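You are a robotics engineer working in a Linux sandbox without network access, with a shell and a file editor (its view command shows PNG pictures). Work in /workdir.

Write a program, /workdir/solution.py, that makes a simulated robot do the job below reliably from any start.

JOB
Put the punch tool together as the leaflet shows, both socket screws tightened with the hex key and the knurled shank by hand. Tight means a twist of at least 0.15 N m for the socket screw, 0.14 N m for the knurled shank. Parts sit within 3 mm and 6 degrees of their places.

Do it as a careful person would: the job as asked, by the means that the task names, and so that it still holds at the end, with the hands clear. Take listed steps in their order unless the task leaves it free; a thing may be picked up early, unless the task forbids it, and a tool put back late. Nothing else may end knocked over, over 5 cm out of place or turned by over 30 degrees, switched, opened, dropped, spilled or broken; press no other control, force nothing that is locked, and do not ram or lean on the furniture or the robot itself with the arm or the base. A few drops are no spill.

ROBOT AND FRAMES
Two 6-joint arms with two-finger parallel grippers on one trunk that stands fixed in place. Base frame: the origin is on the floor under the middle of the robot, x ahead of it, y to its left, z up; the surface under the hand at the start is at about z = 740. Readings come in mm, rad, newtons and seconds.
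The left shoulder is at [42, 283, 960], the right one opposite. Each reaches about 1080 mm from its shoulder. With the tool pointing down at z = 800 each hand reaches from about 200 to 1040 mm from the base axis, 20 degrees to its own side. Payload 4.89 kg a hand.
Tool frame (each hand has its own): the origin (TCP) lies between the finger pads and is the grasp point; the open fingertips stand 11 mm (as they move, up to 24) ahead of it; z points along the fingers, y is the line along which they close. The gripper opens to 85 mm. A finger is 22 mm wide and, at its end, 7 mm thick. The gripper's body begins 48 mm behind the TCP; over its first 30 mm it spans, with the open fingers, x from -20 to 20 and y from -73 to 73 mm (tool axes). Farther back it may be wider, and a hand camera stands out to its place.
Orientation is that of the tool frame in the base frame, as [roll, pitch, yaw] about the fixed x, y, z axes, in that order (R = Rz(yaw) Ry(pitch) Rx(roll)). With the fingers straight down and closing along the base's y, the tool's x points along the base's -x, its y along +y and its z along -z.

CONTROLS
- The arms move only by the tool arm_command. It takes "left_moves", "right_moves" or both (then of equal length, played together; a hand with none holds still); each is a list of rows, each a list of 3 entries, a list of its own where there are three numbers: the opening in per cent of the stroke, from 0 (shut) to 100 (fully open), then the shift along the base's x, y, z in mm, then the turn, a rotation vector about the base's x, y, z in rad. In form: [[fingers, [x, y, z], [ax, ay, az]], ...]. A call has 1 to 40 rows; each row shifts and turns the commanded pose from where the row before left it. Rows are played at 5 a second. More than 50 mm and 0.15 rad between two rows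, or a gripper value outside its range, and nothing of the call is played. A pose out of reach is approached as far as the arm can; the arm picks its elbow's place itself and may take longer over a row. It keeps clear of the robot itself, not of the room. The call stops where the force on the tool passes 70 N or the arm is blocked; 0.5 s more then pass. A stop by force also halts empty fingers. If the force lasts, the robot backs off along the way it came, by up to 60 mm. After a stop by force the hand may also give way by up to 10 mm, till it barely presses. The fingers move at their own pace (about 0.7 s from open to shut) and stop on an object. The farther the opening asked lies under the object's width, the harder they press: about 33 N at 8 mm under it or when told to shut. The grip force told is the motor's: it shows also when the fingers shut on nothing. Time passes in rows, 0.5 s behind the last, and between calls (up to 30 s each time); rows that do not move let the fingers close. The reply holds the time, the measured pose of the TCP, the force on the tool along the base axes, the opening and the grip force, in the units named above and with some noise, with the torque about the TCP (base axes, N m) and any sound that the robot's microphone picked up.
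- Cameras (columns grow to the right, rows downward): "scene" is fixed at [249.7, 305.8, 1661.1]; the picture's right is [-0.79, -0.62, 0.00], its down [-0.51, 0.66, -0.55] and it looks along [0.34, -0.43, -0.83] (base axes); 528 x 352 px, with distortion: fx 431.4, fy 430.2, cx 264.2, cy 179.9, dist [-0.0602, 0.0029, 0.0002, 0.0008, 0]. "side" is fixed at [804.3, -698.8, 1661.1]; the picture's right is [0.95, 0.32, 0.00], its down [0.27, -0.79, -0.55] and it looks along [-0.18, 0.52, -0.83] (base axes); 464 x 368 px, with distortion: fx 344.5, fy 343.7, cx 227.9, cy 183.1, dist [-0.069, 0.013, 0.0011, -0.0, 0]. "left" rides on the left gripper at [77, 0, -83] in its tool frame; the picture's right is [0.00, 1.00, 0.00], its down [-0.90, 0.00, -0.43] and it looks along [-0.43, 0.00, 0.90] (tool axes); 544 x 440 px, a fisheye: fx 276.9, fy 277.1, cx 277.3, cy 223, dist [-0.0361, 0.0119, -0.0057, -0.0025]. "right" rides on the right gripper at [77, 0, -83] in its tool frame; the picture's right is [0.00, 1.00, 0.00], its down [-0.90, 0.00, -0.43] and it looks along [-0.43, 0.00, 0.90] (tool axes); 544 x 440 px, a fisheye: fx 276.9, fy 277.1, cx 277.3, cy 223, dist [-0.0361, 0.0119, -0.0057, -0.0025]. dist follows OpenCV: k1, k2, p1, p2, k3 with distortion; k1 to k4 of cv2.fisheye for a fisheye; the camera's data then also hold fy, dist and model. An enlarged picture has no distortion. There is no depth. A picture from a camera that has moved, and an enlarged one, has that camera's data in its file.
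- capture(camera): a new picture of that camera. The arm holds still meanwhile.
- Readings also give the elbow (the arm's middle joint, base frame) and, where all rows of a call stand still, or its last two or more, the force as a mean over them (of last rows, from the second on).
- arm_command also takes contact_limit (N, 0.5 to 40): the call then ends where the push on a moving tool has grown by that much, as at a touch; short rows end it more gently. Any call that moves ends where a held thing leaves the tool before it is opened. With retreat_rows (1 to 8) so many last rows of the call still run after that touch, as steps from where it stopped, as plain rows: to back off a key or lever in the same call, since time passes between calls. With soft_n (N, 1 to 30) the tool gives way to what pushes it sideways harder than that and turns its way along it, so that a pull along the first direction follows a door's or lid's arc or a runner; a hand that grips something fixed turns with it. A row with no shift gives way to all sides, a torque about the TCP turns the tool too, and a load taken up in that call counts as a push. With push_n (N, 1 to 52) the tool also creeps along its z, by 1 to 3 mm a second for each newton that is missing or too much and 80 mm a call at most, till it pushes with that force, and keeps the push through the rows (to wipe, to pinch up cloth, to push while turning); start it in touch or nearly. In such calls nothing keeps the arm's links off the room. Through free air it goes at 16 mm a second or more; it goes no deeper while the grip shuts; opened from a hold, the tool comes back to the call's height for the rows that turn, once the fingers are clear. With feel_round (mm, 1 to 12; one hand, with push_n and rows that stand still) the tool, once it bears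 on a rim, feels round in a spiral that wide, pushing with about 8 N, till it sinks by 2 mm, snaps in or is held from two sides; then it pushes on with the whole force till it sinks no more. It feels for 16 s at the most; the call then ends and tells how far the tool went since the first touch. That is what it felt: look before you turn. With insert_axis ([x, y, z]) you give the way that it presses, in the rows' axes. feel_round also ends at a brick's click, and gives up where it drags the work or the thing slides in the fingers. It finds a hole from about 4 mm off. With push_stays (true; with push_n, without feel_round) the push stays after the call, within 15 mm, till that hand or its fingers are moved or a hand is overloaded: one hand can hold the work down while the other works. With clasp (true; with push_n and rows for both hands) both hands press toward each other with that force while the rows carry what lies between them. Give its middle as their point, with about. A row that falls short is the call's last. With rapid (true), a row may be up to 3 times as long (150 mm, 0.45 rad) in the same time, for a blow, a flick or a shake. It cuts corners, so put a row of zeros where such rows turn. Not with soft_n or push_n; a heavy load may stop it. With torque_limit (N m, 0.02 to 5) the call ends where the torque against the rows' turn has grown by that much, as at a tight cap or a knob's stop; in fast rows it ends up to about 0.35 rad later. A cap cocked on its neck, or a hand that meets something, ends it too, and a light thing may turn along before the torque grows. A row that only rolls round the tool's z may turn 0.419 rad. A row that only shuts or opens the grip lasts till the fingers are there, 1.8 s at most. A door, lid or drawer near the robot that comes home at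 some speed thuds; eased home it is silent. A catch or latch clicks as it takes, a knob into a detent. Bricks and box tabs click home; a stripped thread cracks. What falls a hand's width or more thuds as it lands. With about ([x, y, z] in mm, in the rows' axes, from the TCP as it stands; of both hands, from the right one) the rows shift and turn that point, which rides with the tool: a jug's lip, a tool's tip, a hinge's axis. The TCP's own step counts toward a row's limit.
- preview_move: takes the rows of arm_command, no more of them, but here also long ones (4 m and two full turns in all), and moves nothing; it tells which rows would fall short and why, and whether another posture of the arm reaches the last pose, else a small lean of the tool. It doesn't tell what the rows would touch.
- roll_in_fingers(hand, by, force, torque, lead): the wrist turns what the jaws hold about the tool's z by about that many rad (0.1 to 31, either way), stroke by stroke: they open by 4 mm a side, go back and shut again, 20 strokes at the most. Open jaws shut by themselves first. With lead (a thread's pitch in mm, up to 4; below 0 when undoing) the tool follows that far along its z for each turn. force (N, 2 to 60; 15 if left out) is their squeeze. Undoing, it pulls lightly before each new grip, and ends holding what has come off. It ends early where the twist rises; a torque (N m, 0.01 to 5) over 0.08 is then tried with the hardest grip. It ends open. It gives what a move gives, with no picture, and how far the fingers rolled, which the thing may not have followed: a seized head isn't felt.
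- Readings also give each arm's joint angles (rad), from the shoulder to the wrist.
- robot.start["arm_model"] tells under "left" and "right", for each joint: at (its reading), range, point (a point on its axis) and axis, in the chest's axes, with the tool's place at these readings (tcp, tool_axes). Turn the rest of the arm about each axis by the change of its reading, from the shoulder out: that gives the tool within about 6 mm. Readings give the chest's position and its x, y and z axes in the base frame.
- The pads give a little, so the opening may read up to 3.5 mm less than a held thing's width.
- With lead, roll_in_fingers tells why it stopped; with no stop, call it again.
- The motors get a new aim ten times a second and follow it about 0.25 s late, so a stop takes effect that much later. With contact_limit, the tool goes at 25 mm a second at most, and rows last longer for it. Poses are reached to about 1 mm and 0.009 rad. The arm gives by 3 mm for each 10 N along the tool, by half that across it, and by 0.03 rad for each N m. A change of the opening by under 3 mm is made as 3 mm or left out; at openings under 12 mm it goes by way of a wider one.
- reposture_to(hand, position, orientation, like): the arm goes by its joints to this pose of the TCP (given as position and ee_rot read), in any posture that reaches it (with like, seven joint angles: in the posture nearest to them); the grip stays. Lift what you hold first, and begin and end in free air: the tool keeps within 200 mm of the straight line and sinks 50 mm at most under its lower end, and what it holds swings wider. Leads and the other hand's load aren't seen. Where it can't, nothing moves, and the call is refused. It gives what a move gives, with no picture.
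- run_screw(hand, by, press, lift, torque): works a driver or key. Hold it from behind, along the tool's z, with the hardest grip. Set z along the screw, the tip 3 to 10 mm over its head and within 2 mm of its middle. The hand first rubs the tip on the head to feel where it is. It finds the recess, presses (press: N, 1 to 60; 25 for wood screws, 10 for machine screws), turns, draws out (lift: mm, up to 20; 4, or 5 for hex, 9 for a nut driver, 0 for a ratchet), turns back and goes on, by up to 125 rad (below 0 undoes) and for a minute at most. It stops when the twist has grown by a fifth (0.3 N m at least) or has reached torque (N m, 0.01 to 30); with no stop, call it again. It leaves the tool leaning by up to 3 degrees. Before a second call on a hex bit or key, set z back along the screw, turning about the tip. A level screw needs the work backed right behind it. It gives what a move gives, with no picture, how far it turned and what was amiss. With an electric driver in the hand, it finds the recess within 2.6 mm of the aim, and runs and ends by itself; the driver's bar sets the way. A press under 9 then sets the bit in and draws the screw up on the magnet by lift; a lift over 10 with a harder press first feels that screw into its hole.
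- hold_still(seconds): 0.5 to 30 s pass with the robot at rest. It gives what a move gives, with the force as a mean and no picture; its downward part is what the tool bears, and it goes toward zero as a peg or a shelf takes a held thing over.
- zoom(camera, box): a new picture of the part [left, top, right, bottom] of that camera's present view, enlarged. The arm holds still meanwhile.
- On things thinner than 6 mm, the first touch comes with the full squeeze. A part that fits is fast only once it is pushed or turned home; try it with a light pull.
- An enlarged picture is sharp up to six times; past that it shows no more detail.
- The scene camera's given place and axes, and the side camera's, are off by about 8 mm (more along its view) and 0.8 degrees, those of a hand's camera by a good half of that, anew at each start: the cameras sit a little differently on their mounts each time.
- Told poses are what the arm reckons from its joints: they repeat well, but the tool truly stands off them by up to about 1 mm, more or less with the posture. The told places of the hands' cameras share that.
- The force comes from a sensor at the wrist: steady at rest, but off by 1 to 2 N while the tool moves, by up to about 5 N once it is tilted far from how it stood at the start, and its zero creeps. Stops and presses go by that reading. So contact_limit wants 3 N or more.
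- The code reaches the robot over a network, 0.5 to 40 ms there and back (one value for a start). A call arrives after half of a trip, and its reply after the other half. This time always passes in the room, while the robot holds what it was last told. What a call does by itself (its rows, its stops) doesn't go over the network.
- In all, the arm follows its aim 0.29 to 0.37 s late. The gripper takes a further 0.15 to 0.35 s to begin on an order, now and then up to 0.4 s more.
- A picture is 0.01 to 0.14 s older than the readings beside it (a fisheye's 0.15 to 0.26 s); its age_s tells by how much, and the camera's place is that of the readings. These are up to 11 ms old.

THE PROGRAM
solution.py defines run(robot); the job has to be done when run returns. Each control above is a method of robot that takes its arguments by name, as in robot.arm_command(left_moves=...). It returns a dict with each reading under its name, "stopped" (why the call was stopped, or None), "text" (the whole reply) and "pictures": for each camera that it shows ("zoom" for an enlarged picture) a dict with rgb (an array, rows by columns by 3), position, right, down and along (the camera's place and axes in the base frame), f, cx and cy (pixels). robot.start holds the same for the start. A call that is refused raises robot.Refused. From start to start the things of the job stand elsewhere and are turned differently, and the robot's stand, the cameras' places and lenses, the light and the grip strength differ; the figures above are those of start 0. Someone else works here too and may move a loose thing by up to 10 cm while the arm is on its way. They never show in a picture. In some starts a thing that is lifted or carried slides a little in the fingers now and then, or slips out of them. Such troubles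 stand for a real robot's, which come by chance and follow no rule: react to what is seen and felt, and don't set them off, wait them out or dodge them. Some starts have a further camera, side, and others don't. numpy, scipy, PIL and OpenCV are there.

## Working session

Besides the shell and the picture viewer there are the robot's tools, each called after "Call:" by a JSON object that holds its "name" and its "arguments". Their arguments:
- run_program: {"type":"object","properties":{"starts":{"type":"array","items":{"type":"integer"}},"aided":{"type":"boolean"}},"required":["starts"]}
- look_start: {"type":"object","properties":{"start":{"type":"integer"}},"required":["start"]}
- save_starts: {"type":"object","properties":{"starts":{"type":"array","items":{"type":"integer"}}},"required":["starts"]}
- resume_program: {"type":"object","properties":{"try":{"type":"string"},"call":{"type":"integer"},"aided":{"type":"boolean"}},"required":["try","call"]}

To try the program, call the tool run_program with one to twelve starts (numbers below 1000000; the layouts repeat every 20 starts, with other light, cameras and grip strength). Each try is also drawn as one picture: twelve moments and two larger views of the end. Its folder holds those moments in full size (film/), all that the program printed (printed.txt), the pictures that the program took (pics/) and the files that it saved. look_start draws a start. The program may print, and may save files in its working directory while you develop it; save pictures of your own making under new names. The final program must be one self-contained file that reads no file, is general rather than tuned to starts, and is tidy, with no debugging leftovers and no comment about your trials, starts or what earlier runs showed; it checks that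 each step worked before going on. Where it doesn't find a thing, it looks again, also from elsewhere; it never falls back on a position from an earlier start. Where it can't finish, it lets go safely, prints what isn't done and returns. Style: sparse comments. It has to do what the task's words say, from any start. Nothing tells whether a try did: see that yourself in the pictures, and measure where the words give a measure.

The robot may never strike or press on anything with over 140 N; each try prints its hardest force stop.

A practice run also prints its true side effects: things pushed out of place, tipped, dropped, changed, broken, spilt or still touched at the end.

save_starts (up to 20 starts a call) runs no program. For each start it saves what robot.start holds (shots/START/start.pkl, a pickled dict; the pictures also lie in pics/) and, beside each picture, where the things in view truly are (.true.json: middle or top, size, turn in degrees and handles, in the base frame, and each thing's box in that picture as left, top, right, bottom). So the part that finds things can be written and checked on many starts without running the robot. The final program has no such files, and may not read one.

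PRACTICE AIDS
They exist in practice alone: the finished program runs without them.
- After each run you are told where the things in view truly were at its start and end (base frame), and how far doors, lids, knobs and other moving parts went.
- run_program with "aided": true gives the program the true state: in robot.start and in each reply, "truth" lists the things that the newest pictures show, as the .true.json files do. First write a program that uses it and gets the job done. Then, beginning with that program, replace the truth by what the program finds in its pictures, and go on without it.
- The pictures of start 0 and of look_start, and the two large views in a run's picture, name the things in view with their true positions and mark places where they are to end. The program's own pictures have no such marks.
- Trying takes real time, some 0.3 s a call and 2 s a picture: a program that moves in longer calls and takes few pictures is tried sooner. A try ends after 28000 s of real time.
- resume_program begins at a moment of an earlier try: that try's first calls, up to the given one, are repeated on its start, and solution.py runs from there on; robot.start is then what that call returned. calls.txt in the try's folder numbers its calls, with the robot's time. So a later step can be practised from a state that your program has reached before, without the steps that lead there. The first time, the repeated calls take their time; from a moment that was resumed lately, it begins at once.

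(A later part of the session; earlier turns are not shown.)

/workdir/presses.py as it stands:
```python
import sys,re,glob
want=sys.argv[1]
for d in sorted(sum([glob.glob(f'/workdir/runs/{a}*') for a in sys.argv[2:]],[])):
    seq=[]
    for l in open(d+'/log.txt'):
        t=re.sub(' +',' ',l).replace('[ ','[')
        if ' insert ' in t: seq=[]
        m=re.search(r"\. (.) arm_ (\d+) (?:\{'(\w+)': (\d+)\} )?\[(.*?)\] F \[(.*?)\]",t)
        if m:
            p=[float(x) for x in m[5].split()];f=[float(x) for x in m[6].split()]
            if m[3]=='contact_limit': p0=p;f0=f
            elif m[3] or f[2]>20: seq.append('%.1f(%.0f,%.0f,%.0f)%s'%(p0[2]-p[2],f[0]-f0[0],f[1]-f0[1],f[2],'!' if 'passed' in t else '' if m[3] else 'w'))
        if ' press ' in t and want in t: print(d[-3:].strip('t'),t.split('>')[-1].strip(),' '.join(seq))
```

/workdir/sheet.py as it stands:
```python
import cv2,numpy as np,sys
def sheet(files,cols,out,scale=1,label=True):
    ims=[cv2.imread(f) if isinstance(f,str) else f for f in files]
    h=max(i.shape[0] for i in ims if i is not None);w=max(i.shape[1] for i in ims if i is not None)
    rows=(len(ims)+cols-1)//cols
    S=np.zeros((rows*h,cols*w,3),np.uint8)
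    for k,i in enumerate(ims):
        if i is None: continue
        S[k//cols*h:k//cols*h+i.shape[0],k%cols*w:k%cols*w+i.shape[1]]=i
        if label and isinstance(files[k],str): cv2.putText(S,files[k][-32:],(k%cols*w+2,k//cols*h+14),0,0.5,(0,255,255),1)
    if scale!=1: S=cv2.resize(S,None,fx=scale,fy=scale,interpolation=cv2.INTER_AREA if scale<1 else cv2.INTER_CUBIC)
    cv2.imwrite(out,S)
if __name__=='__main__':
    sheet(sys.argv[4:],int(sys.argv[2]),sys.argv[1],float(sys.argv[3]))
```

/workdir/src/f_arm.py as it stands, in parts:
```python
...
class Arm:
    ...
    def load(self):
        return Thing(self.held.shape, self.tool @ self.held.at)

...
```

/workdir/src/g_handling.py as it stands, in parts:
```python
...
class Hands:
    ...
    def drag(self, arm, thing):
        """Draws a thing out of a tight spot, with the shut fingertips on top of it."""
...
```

```bash
cd /workdir && cat src/c_vision.py; cat dev.py; cat digest.py; cat R.sh
```

```text
# ---------------------------------------------------------------- pictures

VIVID = ('gold', 'red')


def sample(image, pixels):
    flat = pixels.reshape(-1, pixels.shape[-2], 2).astype(np.float32)
    values = cv2.remap(image, flat, None, cv2.INTER_LINEAR)
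    return values.reshape(pixels.shape[:-1] + image.shape[2:])


def blur(image, sigma):
    return cv2.GaussianBlur(image, (0, 0), sigma)


def doubled(normals):
    """Directions at twice their angle, so that light-to-dark equals dark-to-light."""
    a, b = normals[..., 0], normals[..., 1]
    return np.stack([a * a - b * b, 2 * a * b], -1)


def chroma(image):
    """Red over green and green over blue, as logarithms: shadows hardly change them."""
    return -np.diff(np.log(image.astype(np.float32) + 5), axis=-1)


def edge_field(rgb, sigma):
    """At each pixel the edge's direction (doubled) times a strength that saturates at 1."""
    image = blur(rgb.astype(np.float32), sigma)
    level = 8 * (blur(image, 8) + 15)
    mix = np.float32([[1 / 3, 1 / 3, 1 / 3], [0.9, 0, -0.9], [0.4, -0.8, 0.4]])
    gx, gy = (cv2.transform(cv2.Sobel(image, -1, *d) / level, mix) for d in ((1, 0), (0, 1)))
    xx, yy, xy = (gx * gx).sum(2), (gy * gy).sum(2), (gx * gy).sum(2)
    size = np.sqrt(xx + yy)
    return np.dstack([xx - yy, 2 * xy]) / (size * (size + 0.025) + 4e-4)[..., None]


def tint(colour, off_wood):
    """From 0 to 1, how well a chroma, taken relative to the bench's wood, suits a colour."""
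    a, b = off_wood[..., 0], off_wood[..., 1]
    rules = {'grey': lambda: np.minimum(-(a + b) / 0.28 - 0.15, 3.5 + (a + b) / 0.25),
             'blue': lambda: -(a + b) / 0.4 - 1.4,
             'red': lambda: (a - np.maximum(b, 0)) / 0.3 - 0.2,
             'gold': lambda: b / 0.3 - 0.25,
             'wood': lambda: 1.5 - abs(a + b) / 0.15}
    return np.clip(rules[colour](), 0, 1)


class Calibration:
    """What is measured about one hand: its camera's offset, its own, and how wood looks to it."""

    def __init__(self):
        self.mount, self.bias, self.wood = np.zeros(6), np.zeros(3), None


class View:
    """A picture from a hand camera; the screens are what stood in front of it."""

    def __init__(self, picture, calibration, screens=()):
        self.rgb = np.asarray(picture['rgb'])
        self.told = pose(picture['position'])
        axes = np.c_[picture['right'], picture['down'], picture['along']]
        self.told[:3, :3] = Rotation.from_matrix(axes).as_matrix()
        self.focal = np.array([picture['f'], picture.get('fy', picture['f'])], float)
        self.centre = np.array([picture['cx'], picture['cy']], float)
        self.fisheye = picture['dist'] if picture.get('model') == 'fisheye' else None
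        self.calibration, self.screens, self.fields = calibration, list(screens), {}

    @property
    def camera(self):
        return pose(self.calibration.bias) @ self.told @ pose(*self.calibration.mount.reshape(2, 3))

    @property
    def eye(self):
        return self.camera[:3, 3]

    def project(self, points):
        p = apply(inv(self.camera), points)
        if self.fisheye is None:
            return p[..., :2] / np.maximum(p[..., 2:], 1) * self.focal + self.centre
        r = norm(p[..., :2], axis=-1, keepdims=True) + 1e-9
        t = np.minimum(np.arctan2(r, p[..., 2:]), 1.4)
        bent = t * np.polyval([*self.fisheye[::-1], 1], t * t)
        return p[..., :2] / r * bent * self.focal + self.centre

    def scale(self, point):
        """Pixels for each mm at that point."""
        side = unit(np.cross(point - self.eye, self.camera[:3, 1]))
        return norm(self.project(point + side) - self.project(point))

    def shows(self, points, others=()):
        pixels = self.project(points)
        seen = ((pixels > 3) & (pixels < np.array(self.rgb.shape[1::-1]) - 4)).all(-1)
        along = 1 + np.linspace(0, 1, 60)[:, None] ** 1.3 * (norm(self.eye - points, axis=1)[:, None, None] - 45)
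        rays = points[:, None] + unit(self.eye - points)[:, None] * along
        middle, width = rays.mean(0), norm(points - points.mean(0), axis=1).max() + 3
        for shape, at in itertools.chain(self.screens, others):
            back = inv(at)
            if shape.bounds.distance(apply(back, middle)).min() < width:
                near = shape.distance(apply(back, middle)) < width
                seen &= shape.distance(apply(back, rays[:, near]), hollow=True).min(1, initial=1) > -0.3
        return seen

    def covered(self, things, rim):
        mask = np.zeros(self.rgb.shape[:2], np.uint8)
        for shape, at in things:
            for skin in shape.skins:
                sight = apply(inv(self.camera) @ at, skin)
                points = apply(at, skin[sight[:, 2] > np.maximum(25, 0.5 * norm(sight, axis=1))])
                if len(points):
                    hull = cv2.convexHull(np.round(self.project(points)).astype(np.int32))
                    cv2.polylines(cv2.fillConvexPoly(mask, hull, 1), [hull], True, 1, rim)
        return mask > 0

    def uncovered(self, things=()):
        """For a whole view: 1 where it shows neither the gripper nor any of the things."""
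        free = np.zeros(self.rgb.shape[:2], np.float32)
        cv2.circle(free, tuple(self.centre.astype(int).tolist()), int(0.9 * self.focal[0]), 1, -1)
        if things:
            colour = chroma(self.rgb) - self.calibration.wood
            vivid = cv2.dilate(blur(sum(tint(c, colour) for c in VIVID), 1), np.ones((15, 15))) > 0.85
            free *= (vivid | ~self.covered(things, 3)) & ~self.covered([t for t in things if t.shape.colour in VIVID], 3)
        return free * ~self.covered(self.screens, 11)

    def field(self, sigma=0.0):
        """The edge field, smoothed by sigma pixels."""
        if 0 not in self.fields:
            self.fields[0] = edge_field(self.rgb, 1.0 if self.fisheye is None else 0.6)
        key = round(2 * sigma) / 2
        if key not in self.fields:
            self.fields[key] = blur(self.fields[0], key)
        return self.fields[key]

    def near(self, radius):
        """For each of eight directions, the clearest edge within about that many pixels."""
        key = 'near', int(np.clip(radius, 0, 20))
        if key not in self.fields:
            turns = np.arange(8) * PI / 4
            along = self.field() @ np.float32([np.cos(turns), np.sin(turns)])
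            along = np.maximum(2 * along - norm(self.field(), axis=2, keepdims=True), 0)
            widened = cv2.dilate((255 * along).astype(np.uint8), np.ones((2 * key[1] + 1,) * 2))
            self.fields[key] = blur(widened, 0.3 + key[1] / 2)
        return self.fields[key]

    def edges(self, shape, at, others):
        """The shape's edges that show: points and tangents in its own frame, and weights."""
        local, tangents, weights = shape.outline(apply(inv(at), self.eye))
        seen = self.shows(apply(at, local), others) if len(local) else []
        return local[seen], tangents[seen], weights[seen]

    def support(self, poses, local, tangents, weights, radius):
        """For each pose, the weight of those edges that have a match within the radius."""
        some = slice(None, None, len(local) // 110 + 1)
        pixels, ahead = (self.project(p[some] @ poses[:, :3, :3].transpose(0, 2, 1) + poses[:, None, :3, 3])
                         for p in (local, local + 0.1 * tangents))
        du, dv = np.moveaxis(ahead - pixels, -1, 0)
        direction = np.round(np.arctan2(-du, dv) * 8 / PI).astype(int) % 8
        cells = np.clip(np.round(pixels), 0, np.array(self.rgb.shape[1::-1]) - 1).astype(int)
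        inside = (abs(cells - pixels) < 1).all(-1)
        return (self.near(radius)[cells[..., 1], cells[..., 0], direction] * inside) @ weights[some] * some.step / 255

    def trace(self, shape, at, others=()):
        """The shape's edges that show: points in its own frame, pixels, normals and weights."""
        local, tangents, weights = self.edges(shape, at, others)
        pixels = self.project(apply(at, local))
        along = unit(self.project(apply(at, local + 0.1 * tangents)) - pixels)
        return local, pixels, along[:, ::-1] * [1, -1], weights


def nearest_edges(view, pixels, normals, reach):
    """How far along each normal the best edge lies, and how clear it is."""
    step = max(0.5, reach / 10)
    offsets = np.arange(-20, 21) * step
    field = sample(view.field(step / 2 if step > 1 else 0), pixels[:, None] + normals[:, None] * offsets[:, None])
    answer = np.maximum((field * doubled(normals)[:, None]).sum(-1), 0)
    a, b, c = answer[:, :-2], answer[:, 1:-1], answer[:, 2:]
    worth = b * (b >= a) * (b > c) * np.exp(-0.5 * (offsets[1:-1] / reach) ** 2)
    best = np.arange(len(pixels)), worth.argmax(1)
    fine = (a[best] - c[best]) / (2 * (a[best] - 2 * b[best] + c[best]) - 1e-9)
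    return offsets[1:-1][best[1]] + step * np.clip(fine, -1, 1), worth[best]


def refine(shape, start, views, spread, reach=2.0, others=(), axes=None, mount=None, slack=0.25):
    """Fits a pose to the edges in the views; returns it with the share of edges that agree.

    spread holds the expected error of start along and about the given axes. With mount,
    the camera's offset is fitted too, in place."""
    axes = pose(apply(start, shape.middle)) if axes is None else axes
    inner = inv(axes) @ start
    origin = np.zeros(6) if mount is None else mount.copy()
    sigma = np.r_[spread, [] if mount is None else [4, 4, 7, 0.012, 0.012, 0.012]]
    n = len(sigma)
    q = np.zeros(n + 2 * len(views))
    scales = [v.scale(apply(start, shape.middle)) for v in views]

    def posed(q):
        d = q[:n] * sigma
        if mount is not None:
            mount[:] = origin + d[6:]
        return axes @ pose(d[:3], d[3:6]) @ inner

    score = 0.0
    for stage in np.geomspace(reach, 0.35, 3 if reach < 3 else 5):
        traces = [v.trace(shape, posed(q), others) for v in views]
        for _ in range(4):
            H, g, agree, total = np.eye(len(q)), -q.copy(), 0.0, 10.0
            for k, (view, scale, (local, _, normals, weights)) in enumerate(zip(views, scales, traces)):
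                if len(local) < 5:
                    continue
                own = slice(n + 2 * k, n + 2 * k + 2)
                J = np.zeros((len(local), len(q)))
                nudged = [view.project(apply(posed(q + 1e-3 * e), local)) for e in np.eye(len(q))[:n]]
                pixels = view.project(apply(posed(q), local))
                J[:, :n] = ((np.array(nudged) - pixels) * normals).sum(-1).T / (1e-3 * scale)
                J[:, own] = normals * slack
                width = max(stage * scale, 1.2)
                gap, clear = nearest_edges(view, pixels + q[own] * slack * scale, normals, width)
                w = weights * clear * min(1.0, 60 / weights.sum()) / (0.8 * width / scale) ** 2
                H += J.T @ (J * w[:, None])
                g += J.T @ (w * gap / scale)
                agree, total = agree + weights @ clear, total + weights.sum()
            q += np.linalg.solve(H, g)
            score = agree / total
    return posed(q), score


def search(shape, start, views, spread, others=(), axes=None, slack=0.25):
    """As refine, but first tries thousands of poses, so that start may be far off."""
    axes = pose(apply(start, shape.middle)) if axes is None else axes
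    random = np.random.default_rng(0)
    kept, best = np.zeros((1, 6)), start
    for jitter, width, keep in ((1.2, 1.3, 60), (0.4, 0.8, 20), (0.15, 0.5, 10), (0.06, 0.3, 1)):
        tried = np.vstack([kept, random.choice(kept, 2500) + jitter * random.normal(size=(2500, 6))])
        moves = np.tile(pose(), (len(tried), 1, 1))
        moves[:, :3, 3] = (tried * spread)[:, :3]
        moves[:, :3, :3] = Rotation.from_rotvec((tried * spread)[:, 3:]).as_matrix()
        poses = axes @ moves @ inv(axes) @ start
        scores = -0.002 * (tried ** 2).sum(1)
        for view in views:
            local, tangents, weights = view.edges(shape, best, others)
            radius = width * view.scale(apply(best, shape.middle))
            scores += view.support(poses, local, tangents, weights, radius) / (weights.sum() + 20) / len(views)
        kept, best = tried[np.argsort(-scores)[:keep]], poses[scores.argmax()]
    return refine(shape, best, views, spread, 1.0, others, axes, slack=slack)


def anchor(view, things, point, screens, reach=3.0):
    """Shifts the view until the things, above all those near the point, show where they are."""
    found = []
    for shape, at in things:
        local, pixels, normals, weights = view.trace(shape, at, [t for t in things + screens if t.at is not at])
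        found.append((pixels, doubled(normals), weights / (1 + (norm(apply(at, local) - point, axis=1) / 25) ** 2)))
    pixels, directions, weights = (np.concatenate(v) for v in zip(*found))
    if len(pixels) < 20:
        return 0.0
    grid = np.moveaxis(np.indices((17, 17)) - 8, 0, -1).reshape(-1, 2)
    for step in np.array([1, 0.2]) * reach * view.scale(point) / 8:
        field = sample(view.field(max(1.0, 0.7 * step)), pixels + step * grid[:, None])
        scores = (field * directions).sum(-1) @ weights / weights.sum()
        view.centre += step * grid[scores.argmax()]
    return scores.max()
import json,glob,cv2,pickle,sys,time,numpy as np
from sheet import sheet
np.set_printoptions(precision=2,suppress=True,linewidth=170)
for _f in sorted(glob.glob('/workdir/src/[a-y]_*.py')): exec(compile(open(_f).read(),_f,'exec'))
def load(f):
    c=json.load(open(f[:-3]+'json'))
    c={k:(np.array(v) if isinstance(v,list) else v) for k,v in c.items()}
    c['rgb']=cv2.imread(f)[:,:,::-1].copy(); c['file']=f
    return c
def truth(s):
    seen={}
    for f in glob.glob(f'/workdir/shots/{s%20}/pics/*.true.json'):
        for t in json.load(open(f))['things']:
            t.pop('box',None); seen[(t['name'],tuple(t['centre']))]=t
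    return [seen[k] for k in sorted(seen)]
def overlay(v,items,crop=True,size=400,gamma=0.75):
    us=[v.trace(s,T,())[1] for s,T in items];U=np.vstack(us)
    if crop and len(U):
        c=(U.max(0)+U.min(0))/2;w=(U.max(0)-U.min(0)).max()*1.2+20
    else: c=np.array(v.rgb.shape[1::-1])/2;w=v.rgb.shape[1]
    k=size/w;M=np.array([[k,0,size/2-k*c[0]],[0,k,size/2-k*c[1]]])
    im=cv2.warpAffine((255*(v.rgb[:,:,::-1]/255.)**gamma).astype(np.uint8),M,(size,size),flags=cv2.INTER_CUBIC)
    for u in U@M[:,:2].T+M[:,2]:
        i,j=np.round(u).astype(int)
        if 0<=i<size and 0<=j<size: im[j,i]=(0,255,0)
    return im
def show(T): return '%s z%s x%s'%(T[:3,3].round(2),np.array2string(T[:3,2],precision=3),np.array2string(T[:3,0],precision=3))
def raw_score(s,T,vs):
    a=b=0
    for v in vs:
        l,u,n,w=v.trace(s,T,())
        a+=w@(sample(v.field(1),u)*doubled(n)).sum(-1);b+=w.sum()
    return a/b
def dims(make,d0,T,vs,spread,reach=4,rng=(2,.8,.4)):
    d=np.array(d0,float)
    T,s=refine(make(*d),T,vs,spread,reach)
    for r in rng:
        for i in range(len(d)):
            c=[d+np.eye(len(d))[i]*e for e in np.linspace(-r,r,17) if d[i]+e>0.01 or d0[i]<=0]
            d=max(c,key=lambda e:raw_score(make(*e),T,vs))
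        T,s=refine(make(*d),T,vs,spread,r)
    print(make(*d).name,d,show(T),round(s,2))
    return make(*d),T
def tool_of(c):
    T=pose(c['position']);T[:3,:3]=np.c_[c['right'],c['down'],c['along']]
    return T@inv(frame((76.5,0,-83),(-.43,0,.903),Y))
def cal(m):
    c=Calibration();c.mount=m;return c
def survey_views(s):
    d=f'/workdir/runs/007_start{s}';dw=[t['centre'] for t in truth(s) if t['name']=='dowel pin']
    B=np.array([dw[0][0]-57,min(v[1] for v in dw)-290,740.])
    fs=sorted(glob.glob(d+'/pics/*zoom.png'));M={}
    for k,h in ((0,'right'),(4,'left')):
        m=np.zeros(6);T,_=refine(BASE,pose(B),[View(load(f),cal(m)) for f in fs[k:k+4]],[8,8,5,.002,.002,.03],6,mount=m);M[h]=cal(m);M[h].bias=B-T[:3,3];T0=pose(B)
    vs=[]
    for f in [f for f in sorted(glob.glob(d+'/pics/*.png')) if '000_' not in f][:12]:
        c=load(f);vs.append(View(c,M['left' if 'left' in f else 'right'],[(gripper(85),tool_of(c))]))
    for c in M.values(): c.wood=wood_in([v for v in vs if v.calibration is c])
    return vs,T0
SHAPES={v.name:v for v in list(globals().values()) if isinstance(v,Shape)}
def bench_of(s):
    f,l,top=pickle.load(open(s if isinstance(s,str) else f'/tmp/bench{s}.pkl','rb'));b=Bench();b.top=top
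    b.fixed={SHAPES[n]:Thing(SHAPES[n],T) for n,T in f};b.loose=[Thing(SHAPES[n],T) for n,T in l];return b
def pic_of(run,n):
    """file of the picture taken by call n"""
    calls=[l.split() for l in open(f'/workdir/runs/{run}/calls.txt')]
    k=[int(c[0]) for c in calls if c[-1] in ('zoom','capture')].index(n)
    fs=sorted([f for f in glob.glob(f'/workdir/runs/{run}/pics/*.png') if '/000_' not in f],key=lambda f:int(f.split('/')[-1].split('_')[0]))
    return fs[k]
def bench_at(run,n):
    f=[f for f in sorted(glob.glob(f'/workdir/runs/{run}/bench*.pkl')) if int(f[-8:-4])<=n][-1]
    d=pickle.load(open(f,'rb'));b=Bench();b.top=d['top']
    b.fixed={SHAPES[n]:Thing(SHAPES[n],T) for n,T in d['fixed']};b.loose=[Thing(SHAPES[n],T) for n,T in d['loose']];b.fitted=[Thing(SHAPES[n],T) for n,T in d['fitted']]
    cs={}
    for h,v in d['cal'].items(): cs[h]=Calibration();vars(cs[h]).update(v)
    return b,cs
def survey_of(run):
    b,cs=bench_at(run,int(sorted(glob.glob(f'/workdir/runs/{run}/bench*.pkl'))[0][-8:-4]))
    fs=sorted([f for f in glob.glob(f'/workdir/runs/{run}/pics/*t.png') if '/000_' not in f],key=lambda f:int(f.split('/')[-1].split('_')[0]))[2:14]
    vs=[]
    for f in fs:
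        c=load(f);vs.append(View(c,cs['left' if 'left' in f else 'right'],[Thing(gripper(85),tool_of(c))]))
    return vs,b
import sys,re,glob
# one line per run with the unusual events only
for d in sorted(sum([glob.glob(f'/workdir/runs/{a}*') if '_' not in a else [f'/workdir/runs/{a}'] for a in sys.argv[1:]],[])):
    out=[];lo={};part='';strokes=0
    for l in open(d+'/log.txt'):
        m=re.match(r' *(\d+) #(\d+) (.*)',l)
        if not m: out.append(l.strip()[:120]);continue
        n,t=m[2],re.sub(' +',' ',m[3].strip());w=t.split();k=w[0]
        def note(x): out.append(f'#{n} {part} {x}')
        if k=='>fit': part=w[2] if w[2]!='plate' else w[1];lows=0;entry=float(w[-1])
        elif k=='>tighten': part='key';lows=-9
        elif k=='examine':
            s=float(w[-1]);lo['exam']=min(lo.get('exam',(9,)),(s,part)) if s>=.3 else lo.get('exam',(9,))
            if s<.3: note(f'exam{s}')
        elif k=='search':
            last=float(w[-1]);dd=[abs(float(x)) for x in re.search(r'\[(.*)\]',t)[1].split()];ang=float(w[-3])
        elif k=='gauge':
            lo['gauge']=min(lo.get('gauge',(9,)),(last,part))
            if max(dd)>4.5 or ang>.06: note(f'slid{max(dd)}/{ang}/s{last}')
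        elif k=='pick':
            if w[-1]=='False': note(f'nopick s{last}')
            else: lo['pick']=min(lo.get('pick',(9,)),(last,part))
        elif k=='lower':
            lows+=1
            if lows>1: note(f'lower{lows}:{prev}>{w[-1]}')
            prev=w[-1]
        elif k=='press' and abs(float(w[-1]))>1.3: note('press'+w[-1])
        elif k=='stroke':
            strokes+=1
            if w[-1]=='True': note(f'{strokes}str');strokes=0
        elif k in('>look_again','>set_down','>drag'): note(k[1:]+(w[1] if 'look' in k else ''))
        elif k in('>recover','CRASH') or k=='fell_into': note(t[:90] if k!='fell_into' else 'fell_into'+w[-1])
        elif k=='spotted' and not t.endswith('[]'): note(t[t.index('missing'):])
        elif k=='TEXT' and not re.search('rolled|strokes|stops so far',t): note(t[:80])
        elif k=='.' and 'stopped' in t and not re.search('torque grew|contact_limit',t): note(t[t.index('stopped'):][:90])
        elif k=='FINAL': out.append(f't{m[1]} '+re.sub(r' z\[.*?\]| base \[.*?\]','',t))
    print(d[-12:].split('_')[1],' '.join(f'{k}{v[0]}{v[-1]}' for k,v in lo.items()),'|','; '.join(list(dict.fromkeys(out))[:30]))
# R.sh run from to [width]
awk -v a=$2 -v b=$3 '{n=substr($2,2)+0} n>=a && n<=b' runs/$1/log.txt | grep -v -e 'stops so far' -e anchor | sed "s/  */ /g; s/\[ /[/g; s/ \]/]/g; s/^ *[0-9]* //; s/ arm_//; s/'//g; s/contact_limit: /cl/; s/push_n: /p/; s/stopped in row/st/; s/([a-z]* hand)//" | awk '!s[$0]++' | cut -c1-${4:-140}
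```

```bash
cd /workdir && git status 2>/dev/null | head -3; ls; ls runs | tail -25; cp -r src /workdir/src_bak_022 2>/dev/null; nproc; python3 digest.py 022 | cut -c1-900
```

```text
L.sh
R.sh
b9.sh
build.py
cal0.py
dev.py
digest.py
ed.py
exp
explib.py
leaflet.png
lg.sh
mount3.pkl
pics
presses.py
runs
sheet.py
shots
solution.py
src
start0
strokes.py
t1.py
t10.py
t11.py
t12.py
t13.py
t14.py
t15.py
t2.py
t3.py
t4.py
t5.py
t6.py
t7.py
t8.py
t9.py
015_start3
016_start15
017_start3
018_start3
019_start3
020_start23
020_start26
021_start40
021_start41
021_start42
021_start44
021_start46
021_start51
021_start57
021_start59
022_start60
022_start61
022_start62
022_start64
022_start65
022_start67
022_start68
022_start69
022_start70
022_start79
2
start60 exam0.52screw pick0.5screw gauge0.45head | #184 screw drag; #188 screw look_again0; #206 screw set_down; #240 screw set_down; #341 key 10str; #406 key 10str; #460 spring nopick s0.07; #460 spring look_again0; #626 head TEXT right hand out of reach, approached as far as the arm can: row 14 (row 14: ; #629 head TEXT right hand out of reach, approached as far as the arm can: row 1 (row 1: jo; #632 head TEXT right hand out of reach, approached as far as the arm can: row 1 (row 1: jo; #633 head TEXT right hand out of reach, approached as far as the arm can: row 1 (row 1: jo; #636 head >recover the right arm finds no way to [ 599. -150. 884.]; t1399 FINAL cpu 139
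start61 exam0.55pillar pick0.49screw gauge0.47pin | #186 screw stopped in row 5 (left hand): the held thing left the tool; the commanded pose is now the ; #186 screw >recover the socket screw slipped out of the fingers; #188 screw fell_intoFalse; #188 screw look_again0; #218 screw drag; #222 screw look_again0; #321 key 8str; #397 key 8str; #528 bar TEXT right hand out of reach, approached as far as the arm can: row 15 (row 15: ; #531 bar TEXT right hand out of reach, approached as far as the arm can: row 1 (row 1: jo; #534 bar TEXT right hand out of reach, approached as far as the arm can: row 1 (row 1: jo; #535 bar TEXT right hand out of reach, approached as far as the arm can: row 1 (row 1: jo; #538 bar >recover the right arm finds no way to [599. -51. 857.]; t1188 FINAL cpu 125
start62 exam0.4screw pick0.43screw gauge0.45screw | #190 screw set_down; #207 screw slid0.7/0.068/s0.55; #230 screw lower2:19.21>19.39; #240 screw lower3:19.39>19.60; #250 screw lower4:19.60>19.54; #260 screw lower5:19.54>19.55; #261 screw >recover the socket screw does not go in; #261 screw set_down; #270 screw exam0.17; #270 screw exam0.13; #270 screw look_again0; #295 screw lower6:19.55>6.63; #305 screw drag; #309 screw look_again0; #322 screw drag; #326 screw look_again0; #344 screw set_down; #436 key 8str; #490 key 8str; #650 punch stopped in row 4 (left hand): the held thing left the tool; the commanded pose is now the ; #650 punch >recover the round punch slipped out of the fingers; #652 punch fell_intoFalse; #652 punch look_again0; #757 punch press3.48; #835 punch press3.08; #913 punch press3.38; #991 punch press3.48; #1069 punch press3.28; #1146 punch press3.28; #1222 punch pres
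start64 exam0.54screw pick0.44screw gauge0.39pin | #285 key 8str; #343 key >recover the left arm finds no way to [518. 388. 944.]; t792 FINAL cpu 81
start65 exam0.56screw pick0.51screw gauge0.41pin | #210 screw TEXT the left forearm leant on something, up to 16 N; #212 screw TEXT the left forearm leant on something, up to 17 N; #213 screw TEXT the left forearm leant on something, up to 14 N; #216 screw slid3.0/0.081/s0.54; #293 key 8str; #360 key >recover the left arm finds no way to [519. 241. 938.]; #363 key TEXT heard: thud; t820 FINAL cpu 85
start67 exam0.44screw pick0.39screw gauge0.47screw | #189 screw set_down; #203 screw set_down; #240 screw slid2.4/0.066/s0.48; #304 key >recover the left arm finds no way to [565. 340. 935.]; t669 FINAL cpu 70
start68 exam0.5screw pick0.45screw gauge0.47pin | #159 button lower2:12.47>8.91; #196 screw set_down; #227 screw drag; #232 screw look_again0; #245 screw drag; #250 screw look_again0; #263 screw drag; #268 screw look_again0; #281 screw drag; #286 screw look_again0; #299 screw drag; #304 screw look_again0; #323 screw set_down; #337 screw set_down; #351 screw set_down; #366 screw set_down; #380 screw set_down; #394 screw set_down; #408 screw set_down; #422 screw set_down; t907 FINAL cpu 96
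start69 exam0.55screw pick0.54screw gauge0.37pin | #198 screw drag; #202 screw look_again0; #294 key >recover the left arm finds no way to [569. 292. 938.]; #297 key TEXT heard: thud; t625 FINAL cpu 72
start70 exam0.56screw pick0.54screw gauge0.46pin | #170 stripper stopped in row 5 (left hand): the held thing left the tool; the commanded pose is now the ; #170 stripper >recover the stripper plate slipped out of the fingers; #172 stripper fell_intoFalse; #172 stripper look_again0; #303 key 8str; #334 key >recover the left arm finds no way to [523. 288. 935.]; #337 key TEXT heard: thud; t751 FINAL cpu 79
start79 exam0.37screw pick0.4screw gauge0.38pin | #170 stripper nopick s0.19; #170 stripper look_again0; #206 screw drag; #210 screw look_again0; #228 screw set_down; #245 screw slid3.2/0.08/s0.53; #265 screw lower2:19.76>19.82; #275 screw lower3:19.82>19.58; #285 screw lower4:19.58>19.28; #295 screw lower5:19.28>19.95; #296 screw >recover the socket screw does not go in; #296 screw set_down; #307 screw exam0.15; #307 screw exam0.09; #307 screw look_again0; #332 screw lower6:19.95>4.63; #343 screw drag; #347 screw look_again0; #360 screw drag; #364 screw look_again0; #382 screw set_down; #460 key >recover the left arm finds no way to [573. 349. 936.]; #463 key TEXT heard: thud; t964 FINAL cpu 112
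```

View /workdir/start0/pics/000_scene.png

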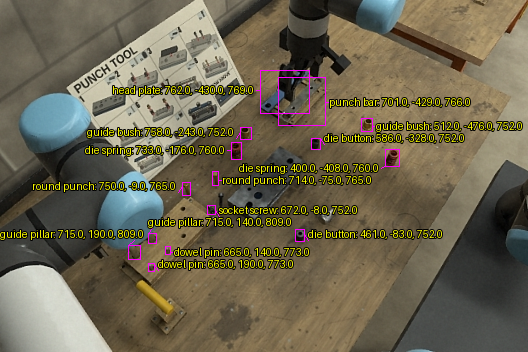

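View /workdir/leaflet.png

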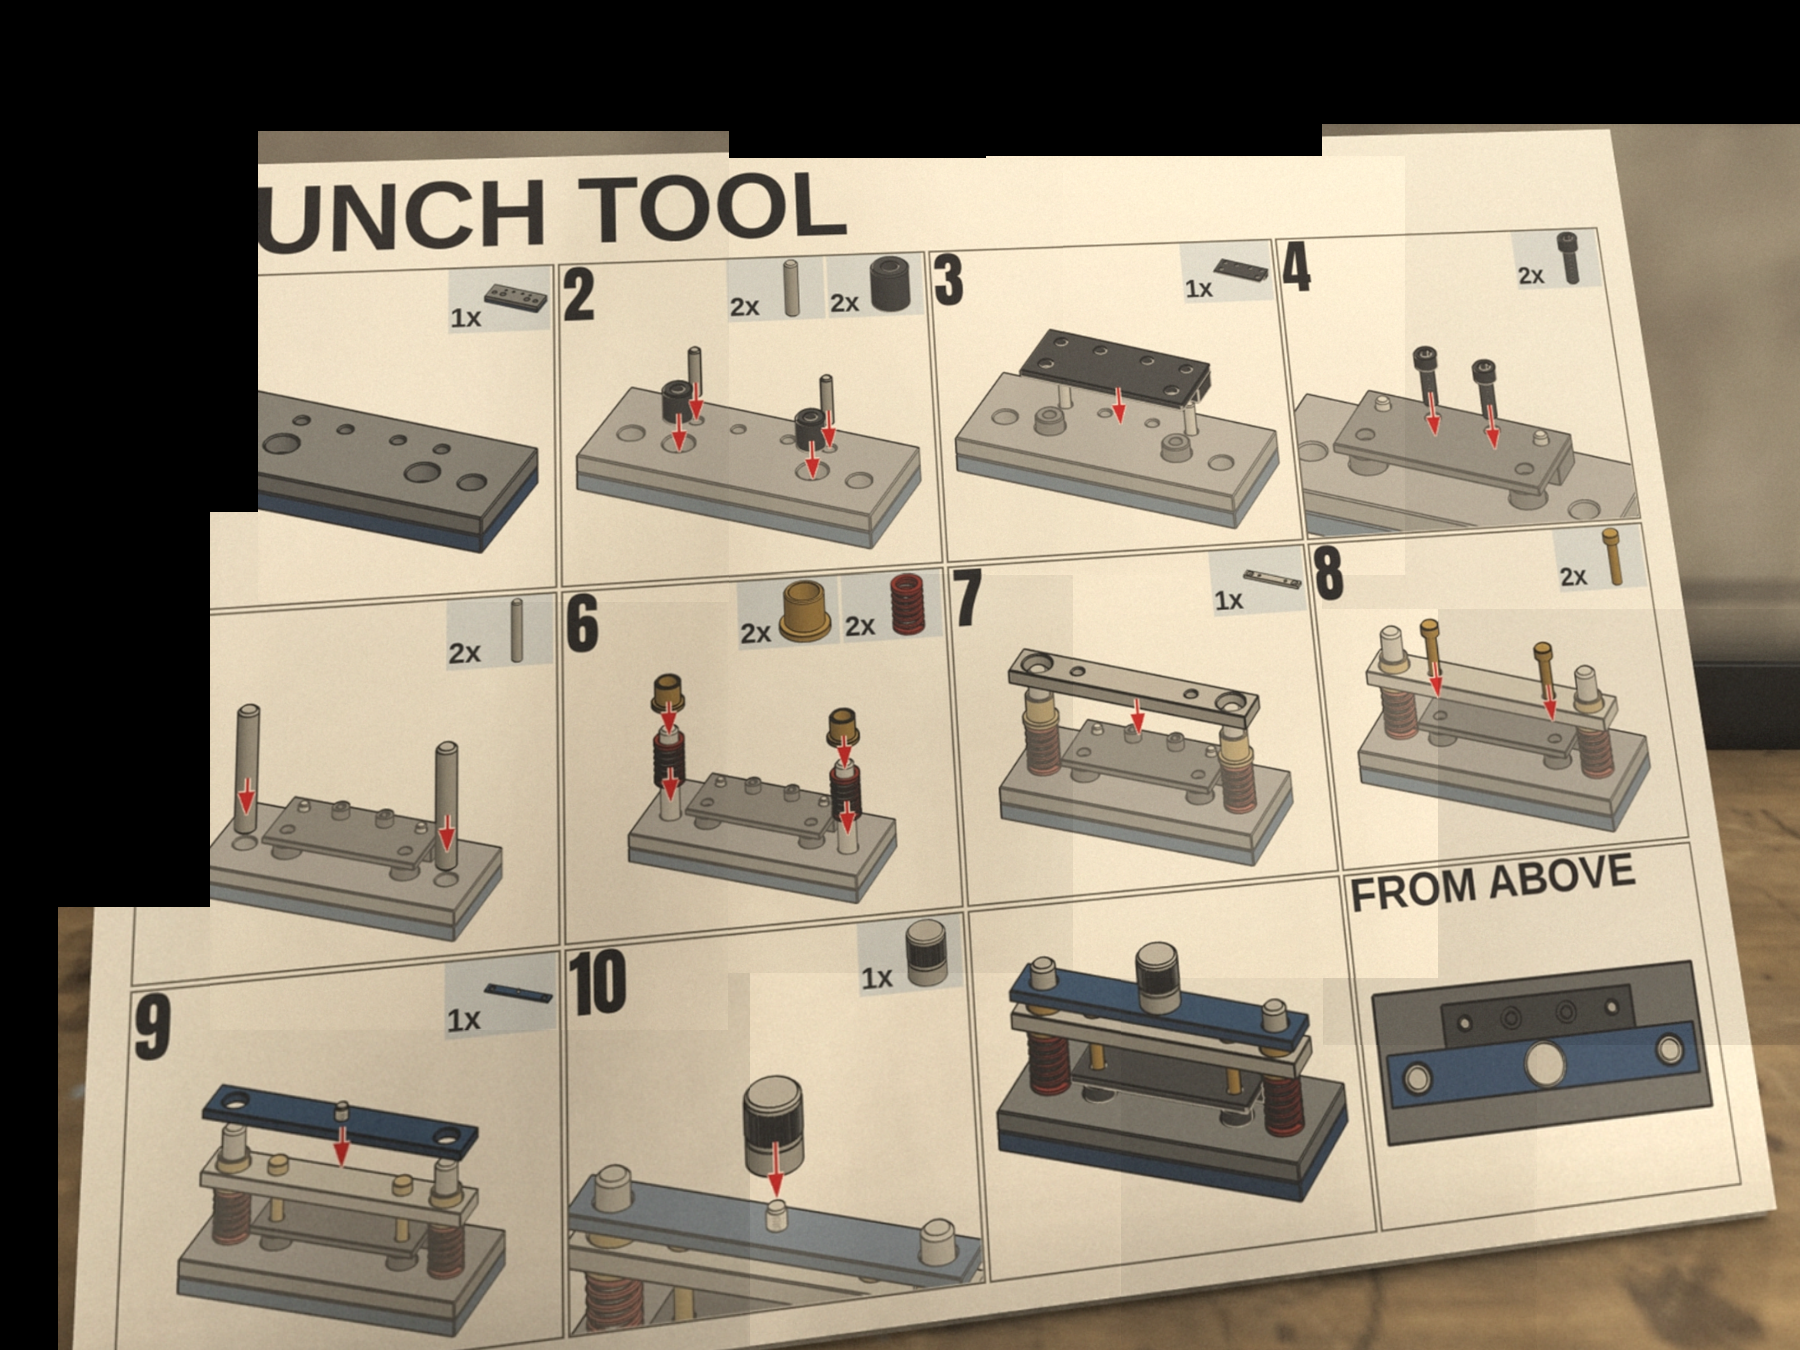

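```bash
cd /workdir && cat t12.py; cat t15.py | head -40; python3 - <<'E'
import pickle,numpy as np
np.set_printoptions(precision=3,suppress=True,linewidth=170)
s=pickle.load(open('shots/0/start.pkl','rb'))
for k,v in s['arm_model']['left'].items(): print(k,np.array(v).tolist())
print(s['left_joint angles'])
E
```

```text
from dev import *
class R: start=pickle.load(open('shots/0/start.pkl','rb'))
for s in map(int,sys.argv[1:]):
    j=Job(R);b=j.bench=bench_of(s);t0=time.time();o=[]
    for shape,place,entry in STEPS:
        th=max([t for t in b.loose if t.shape is shape],key=lambda t:b.gap(t.skin,t)+100*t.at[2,2]);arm=j.arm_for(th.middle)
        g=j.plan_grasp(arm,th);seat=b.base@pose(place);b.loose.remove(th)
        if g is None: o.append('NOGRASP '+shape.name)
        else:
            arm.held=Thing(shape,inv(g[0])@th.at);arm.readings[arm.side+'_opening']=g[1]
            turns=TURNS if shape.round else (0,) if shape is STRIPPER else (0,PI)
            T=j.plan_placing(arm,[seat@pose(turn=Z*k) for k in turns],max(0,entry-6))
            sf=T is not None and j.shortfall(arm,T,30)
            if th.lying or T is None or g[2]<14 or sf[0]>0: o.append('%s %s a%.2f w%d m%d %s'%(shape.name[-5:],arm.side[0],np.arccos(-arm.held.at[2,2]),g[1],g[2],T is not None and 'z%s x%s short %.1f room %.1f'%(T[:3,2].round(1),T[:3,0].round(1),*sf)))
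        b.fitted.append(Thing(shape,seat))
    print(s,round(time.time()-t0),' | '.join(o))
from dev import *
_admit=Bench.admit;G={}
def admit(self,guesses,least):
    _admit(self,guesses,least)
    for s,t in guesses: G[t]=s
Bench.admit=admit
for a in sys.argv[1:]:
    G.clear()
    if '_' in a: vs,b0=survey_of(a);B=b0.base;s=int(a.split('start')[1])
    else: s=int(a);vs,B=survey_views(s)
    b=Bench();b.fixed[BASE]=Thing(BASE,B);b.furnish(vs)
    ims=[];seen=[]
    for t,g in sorted(G.items(),key=lambda x:-x[1]):
        if t.shape is SCREW and all(norm(t.middle-m)>12 for m in seen) and (t in b.loose or not b.clashes(t)) and len(ims)<8:
            seen.append(t.middle);v=max(vs,key=lambda v:v.shows(t.dots,b.things(t)).mean()*v.scale(t.middle))
            im=overlay(v,[t],size=140);cv2.putText(im,'%d %.2f'%(s,g),(2,14),0,.5,(0,255,255));ims.append(im)
    sheet(ims,8,f'/tmp/ph{s}.png')
at [0.13195, 0.2981, 0.0, 1.55579, 1.85371, 1.5708, 0.1316]
range [[-2.96706, 2.96706], [-1.65806, 1.95477], [0.0, 0.0], [0.03491, 2.86234], [-1.15192, 4.76475], [-2.96706, 2.96706], [-3.05433, 3.05433]]
point [[60.0, 420.0, 0.0], [41.9, 283.2, 0.0], [41.9, 283.2, 0.0], [182.8, 396.6, 406.3], [556.0, 347.1, 296.8], [539.3, 221.2, 296.8], [638.4, 208.1, 196.7]]
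axis [[0.0, 0.0, -1.0], [0.1315, 0.9913, 0.0], [0.0, 0.0, 0.0], [0.1315, 0.9913, 0.0], [-0.1315, -0.9913, 0.0], [0.9913, -0.1315, -0.0002], [0.0002, 0.0, 1.0]]
slides [False, False, False, False, False, False, False]
tcp [638.3, 208.1, 54.7]
tool_axes [[-1.0, 0.0004, 0.0002], [0.0004, 1.0, 0.0], [-0.0002, 0.0, -1.0]]
[0.133, 0.298, 0.0, 1.555, 1.854, 1.571, 0.131]
```

```bash
cd /workdir && sh R.sh 022_start62 200 222 170; echo; sh R.sh 022_start62 668 692 170; python3 presses.py dowel 022 | cut -c1-200 | head -30
```

```text
#200 . l 18 [499. 75.8 821.] F [0.6 0.6 -2.2] Tz -0.07 op 26.7 
#201 . l 11 {cl5} [499.1 75.5 768.6] F [0.6 0.6 -2.] Tz -0.07 op 26.7 
#202 search socket screw 1 d [-0.4 0.5 0.1] a 0.001 s 0.54
#203 . l 1 [499.1 75.5 768.6] F [0.3 0.9 -2.1] Tz -0.09 op 12.8 
#204 . l 5 [499.4 75.6 793.3] F [0.4 0.9 -3.] Tz -0.08 op 12.8 
#204 pick left <socket screw [526.4 51. 742.5] z[-0.734 0.663 0.147]> [498.7 76. 767.8] z[0.451 -0.408 -0.794] 13 14 = True
#204 plan_placing left ([627.1 -169.4 767.5] z[0. 0. 1.], [627.1 -169.4 767.5] z[0. 0. 1.], [627.1 -169.4 767.5] z[0. 0. 1.], [627.1 -169.4 767.5] z[0. 0. 1.]) 13.50 = [6
#205 . l 20 [644.8 -159.7 839.] F [0.8 -0.1 0.6] Tz 0.04 op 12.8 
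#207 search socket screw 2 d [-0.2 0.4 0.7] a 0.068 s 0.55
#207 gauge <socket screw [-12.4 0.5 42.] z[0.737 -0.033 -0.675]>
#208 . l 3 [646.3 -157.4 837.4] F [0.6 -0.5 0.1] Tz -0.01 op 12.8 
#210 search socket screw 2 d [1.3 1.4 0.1] a 0.050 s 0.53
#210 gauge <socket screw [-13.6 1. 40.6] z[0.765 -0.057 -0.641]>
#211 . l 3 [646.3 -157.2 835.7] F [1. -0.2 0.] Tz 0.01 op 12.8 
#213 search socket screw 2 d [-0.4 0.2 -0.2] a 0.014 s 0.50
#213 gauge <socket screw [-13.6 1.4 40.8] z[0.77 -0.068 -0.634]>
#214 . l 3 [645.8 -157.1 826.7] F [0.8 -0.2 0.5] Tz 0.02 op 12.8 
#215 . l 4 {cl4} [645.9 -157.2 823.9] F [1.6 0. 1.9] Tz 0.00 op 12.8 st 3 : the force on the tool changed by as much as was asked; the commanded pose now li
#216 . l 4 {cl8} [646.1 -156.8 823.8] F [0.7 0. 1.6] Tz 0.00 op 12.8 st 3 : the force on the tool changed by as much as was asked; the commanded pose now li
#217 . l 6 {p8} [646.2 -156.8 823.7] F [0.1 0.5 7.2] Tz -0.03 op 12.8 
#218 . l 7 {p14} [646.3 -156. 823.3] F [2.6 0.7 13.3] Tz 0.02 op 12.8 
#219 . l 6 {p16} [646.4 -155.2 823.2] F [2.6 1.3 15.5] Tz 0.03 op 12.8 
#220 . l 1 [646.2 -155.4 823.4] F [1.6 1.1 3.1] Tz -0.03 op 12.8 
#220 lower left [646.3 -157. 803.9] z[-0.646 -0.425 -0.634] 9.00 = 19.21
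#221 . l 5 [645.2 -155.4 833.9] F [0.8 -0.3 -0.2] Tz -0.01 op 12.8 

#668 . l 3 [599.1 -198.1 904.3] F [0.8 0.1 -0.8] Tz 0.02 op 13.6 
#670 search round punch 2 d [0.2 0.2 -0.] a 0.004 s 0.61
#670 gauge <round punch [-0.4 3.1 67.3] z[-0.009 -0.056 -0.998]>
#671 . l 3 [598.9 -198.2 895.6] F [0.7 0.3 -0.8] Tz 0.03 op 13.6 
#672 . l 12 {cl4} [599.2 -198.1 855.1] F [1.4 0. 0.4] Tz 0.02 op 13.6 st 12 : the force on the tool changed by as much as was asked; the commanded pose now l
#673 . l 2 {cl8} [599.3 -198.1 855.] F [1.1 -0.2 0.4] Tz 0.02 op 13.6 st 2 : the force on the tool changed by as much as was asked; the commanded pose now li
#674 . l 6 {p8} [599.5 -198.2 855.] F [0.1 1.2 7.2] Tz 0.03 op 13.6 
#675 . l 7 {p14} [599.4 -198.2 855.] F [1.6 1.8 14.4] Tz 0.03 op 13.6 
#676 . l 6 {p16} [600. -198.1 854.6] F [0.5 1.4 15.9] Tz 0.02 op 13.6 
#677 . l 1 [599.2 -197.3 854.7] F [2.4 -1.3 3.2] Tz 0.04 op 13.6 
#677 lower left [599.1 -198.1 850.3] z[-0.044 -0.036 -0.998] 1.50 = 4.21
#678 . l 1 [599.2 -197.3 854.7] F [0.8 0.4 -0.6] Tz 0.03 op 23.5 
#679 . l 4 [599. -196.7 882.8] F [0.7 0.4 -1.1] Tz 0.03 op 23.5 
#679 insert left [599. -199.4 783.] z[0. 0. 1.] 42 = 4.21
#680 . l 1 [598.9 -196.9 891.4] F [0.8 0.2 -1.] Tz 0.02 op 23.5 
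#681 . l 14 [598.5 -199.3 868.7] F [0.9 0.5 -0.6] Tz 0.03 op 0.0 
#682 . l 1 [598.5 -199.3 868.8] F [0.6 0.5 -0.5] Tz 0.04 op 0.0 
#683 . l 5 {cl5} [598.6 -199.4 860.8] F [0.7 0.4 0.7] Tz 0.03 op 0.0 st 5 : the force on the tool changed by as much as was asked; the commanded pose now li
#684 . l 8 {p20} [598.6 -199.3 860.7] F [0.5 -0.3 19.5] Tz 0.04 op 0.0 
#685 . l 7 {p30} [598.5 -199.6 860.6] F [-0.3 0.9 30.2] Tz 0.03 op 0.0 
#686 . l 7 {p38} [598.8 -199.4 860.6] F [-0.5 -0.2 38.4] Tz 0.04 op 0.0 
#687 . l 7 {p45} [598.8 -199.3 860.6] F [-0.4 0.1 44.7] Tz 0.03 op 0.0 
#688 . l 7 {p52} [598.3 -199.5 860.6] F [-1.2 1.9 52.1] Tz 0.02 op 0.0 
#689 . l 6 {p52} [598.1 -199.5 860.6] F [-0.2 -1.1 51.4] Tz 0.02 op 0.0 
#690 . l 6 {p52} [597.8 -199.9 860.5] F [0.1 -0.6 53.1] Tz 0.03 op 0.0 
#691 . l 17 [597.4 -200. 860.3] F [-0.8 0.8 57.1] Tz -0.02 op 0.0 
#692 . l 3 [595.2 -197.7 860.7] F [3.1 -2.1 5.3] Tz 0.03 op 0.0 
60 7.85 = -0.40 1.2(-0,-1,20) 5.2(-2,-0,29) 7.6(-2,0,38)
60 6.73 = -0.30 4.5(-1,-1,17) 6.6(-2,1,30)
61 0.36 = 0.13 
61 6.98 = -0.37 0.9(-2,2,20) 6.6(-2,1,31)
62 5.23 = -0.82 5.4(-3,2,20)
62 6.71 = -0.52 2.2(-1,1,19) 6.6(-2,2,30)
64 5.14 = -0.02 5.6(-2,2,18)
64 4.89 = -0.12 5.2(-2,1,21)
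65 9.13 = 0.76 2.8(0,-1,18) 8.4(-0,-1,26)
65 8.41 = -0.34 2.0(0,-1,20) 8.5(-2,-1,28)
67 1.42 = -0.22 1.5(-3,-1,22)
67 6.65 = -0.32 0.9(-0,-0,20) 6.5(-3,2,29)
68 0.18 = 0.12 
68 4.70 = -0.28 4.6(-2,1,20)
69 0.05 = 0.25 
69 0 = 0.25 
70 5.96 = 0.19 2.5(0,1,19) 6.5(-3,0,31)
70 0 = 0.49 
79 5.56 = -0.20 6.1(-1,-1,18)
79 8.71 = -0.40 2.8(0,-1,19) 9.3(1,-0,26)
```

```bash
cd /workdir && fs=""; for a in 60:184 61:218 62:305 62:322 68:227 68:299 69:198 79:206 79:343; do s=${a%:*}; n=${a#*:}; f=$(ls runs/022_start$s/o0${n}_exam*); fs="$fs $f"; done; python3 sheet.py /tmp/drag.png 3 0.42 $fs; python3 -c "
import cv2; print(cv2.imread('/tmp/drag.png').shape)"
```

```text
(685, 1371, 3)
```

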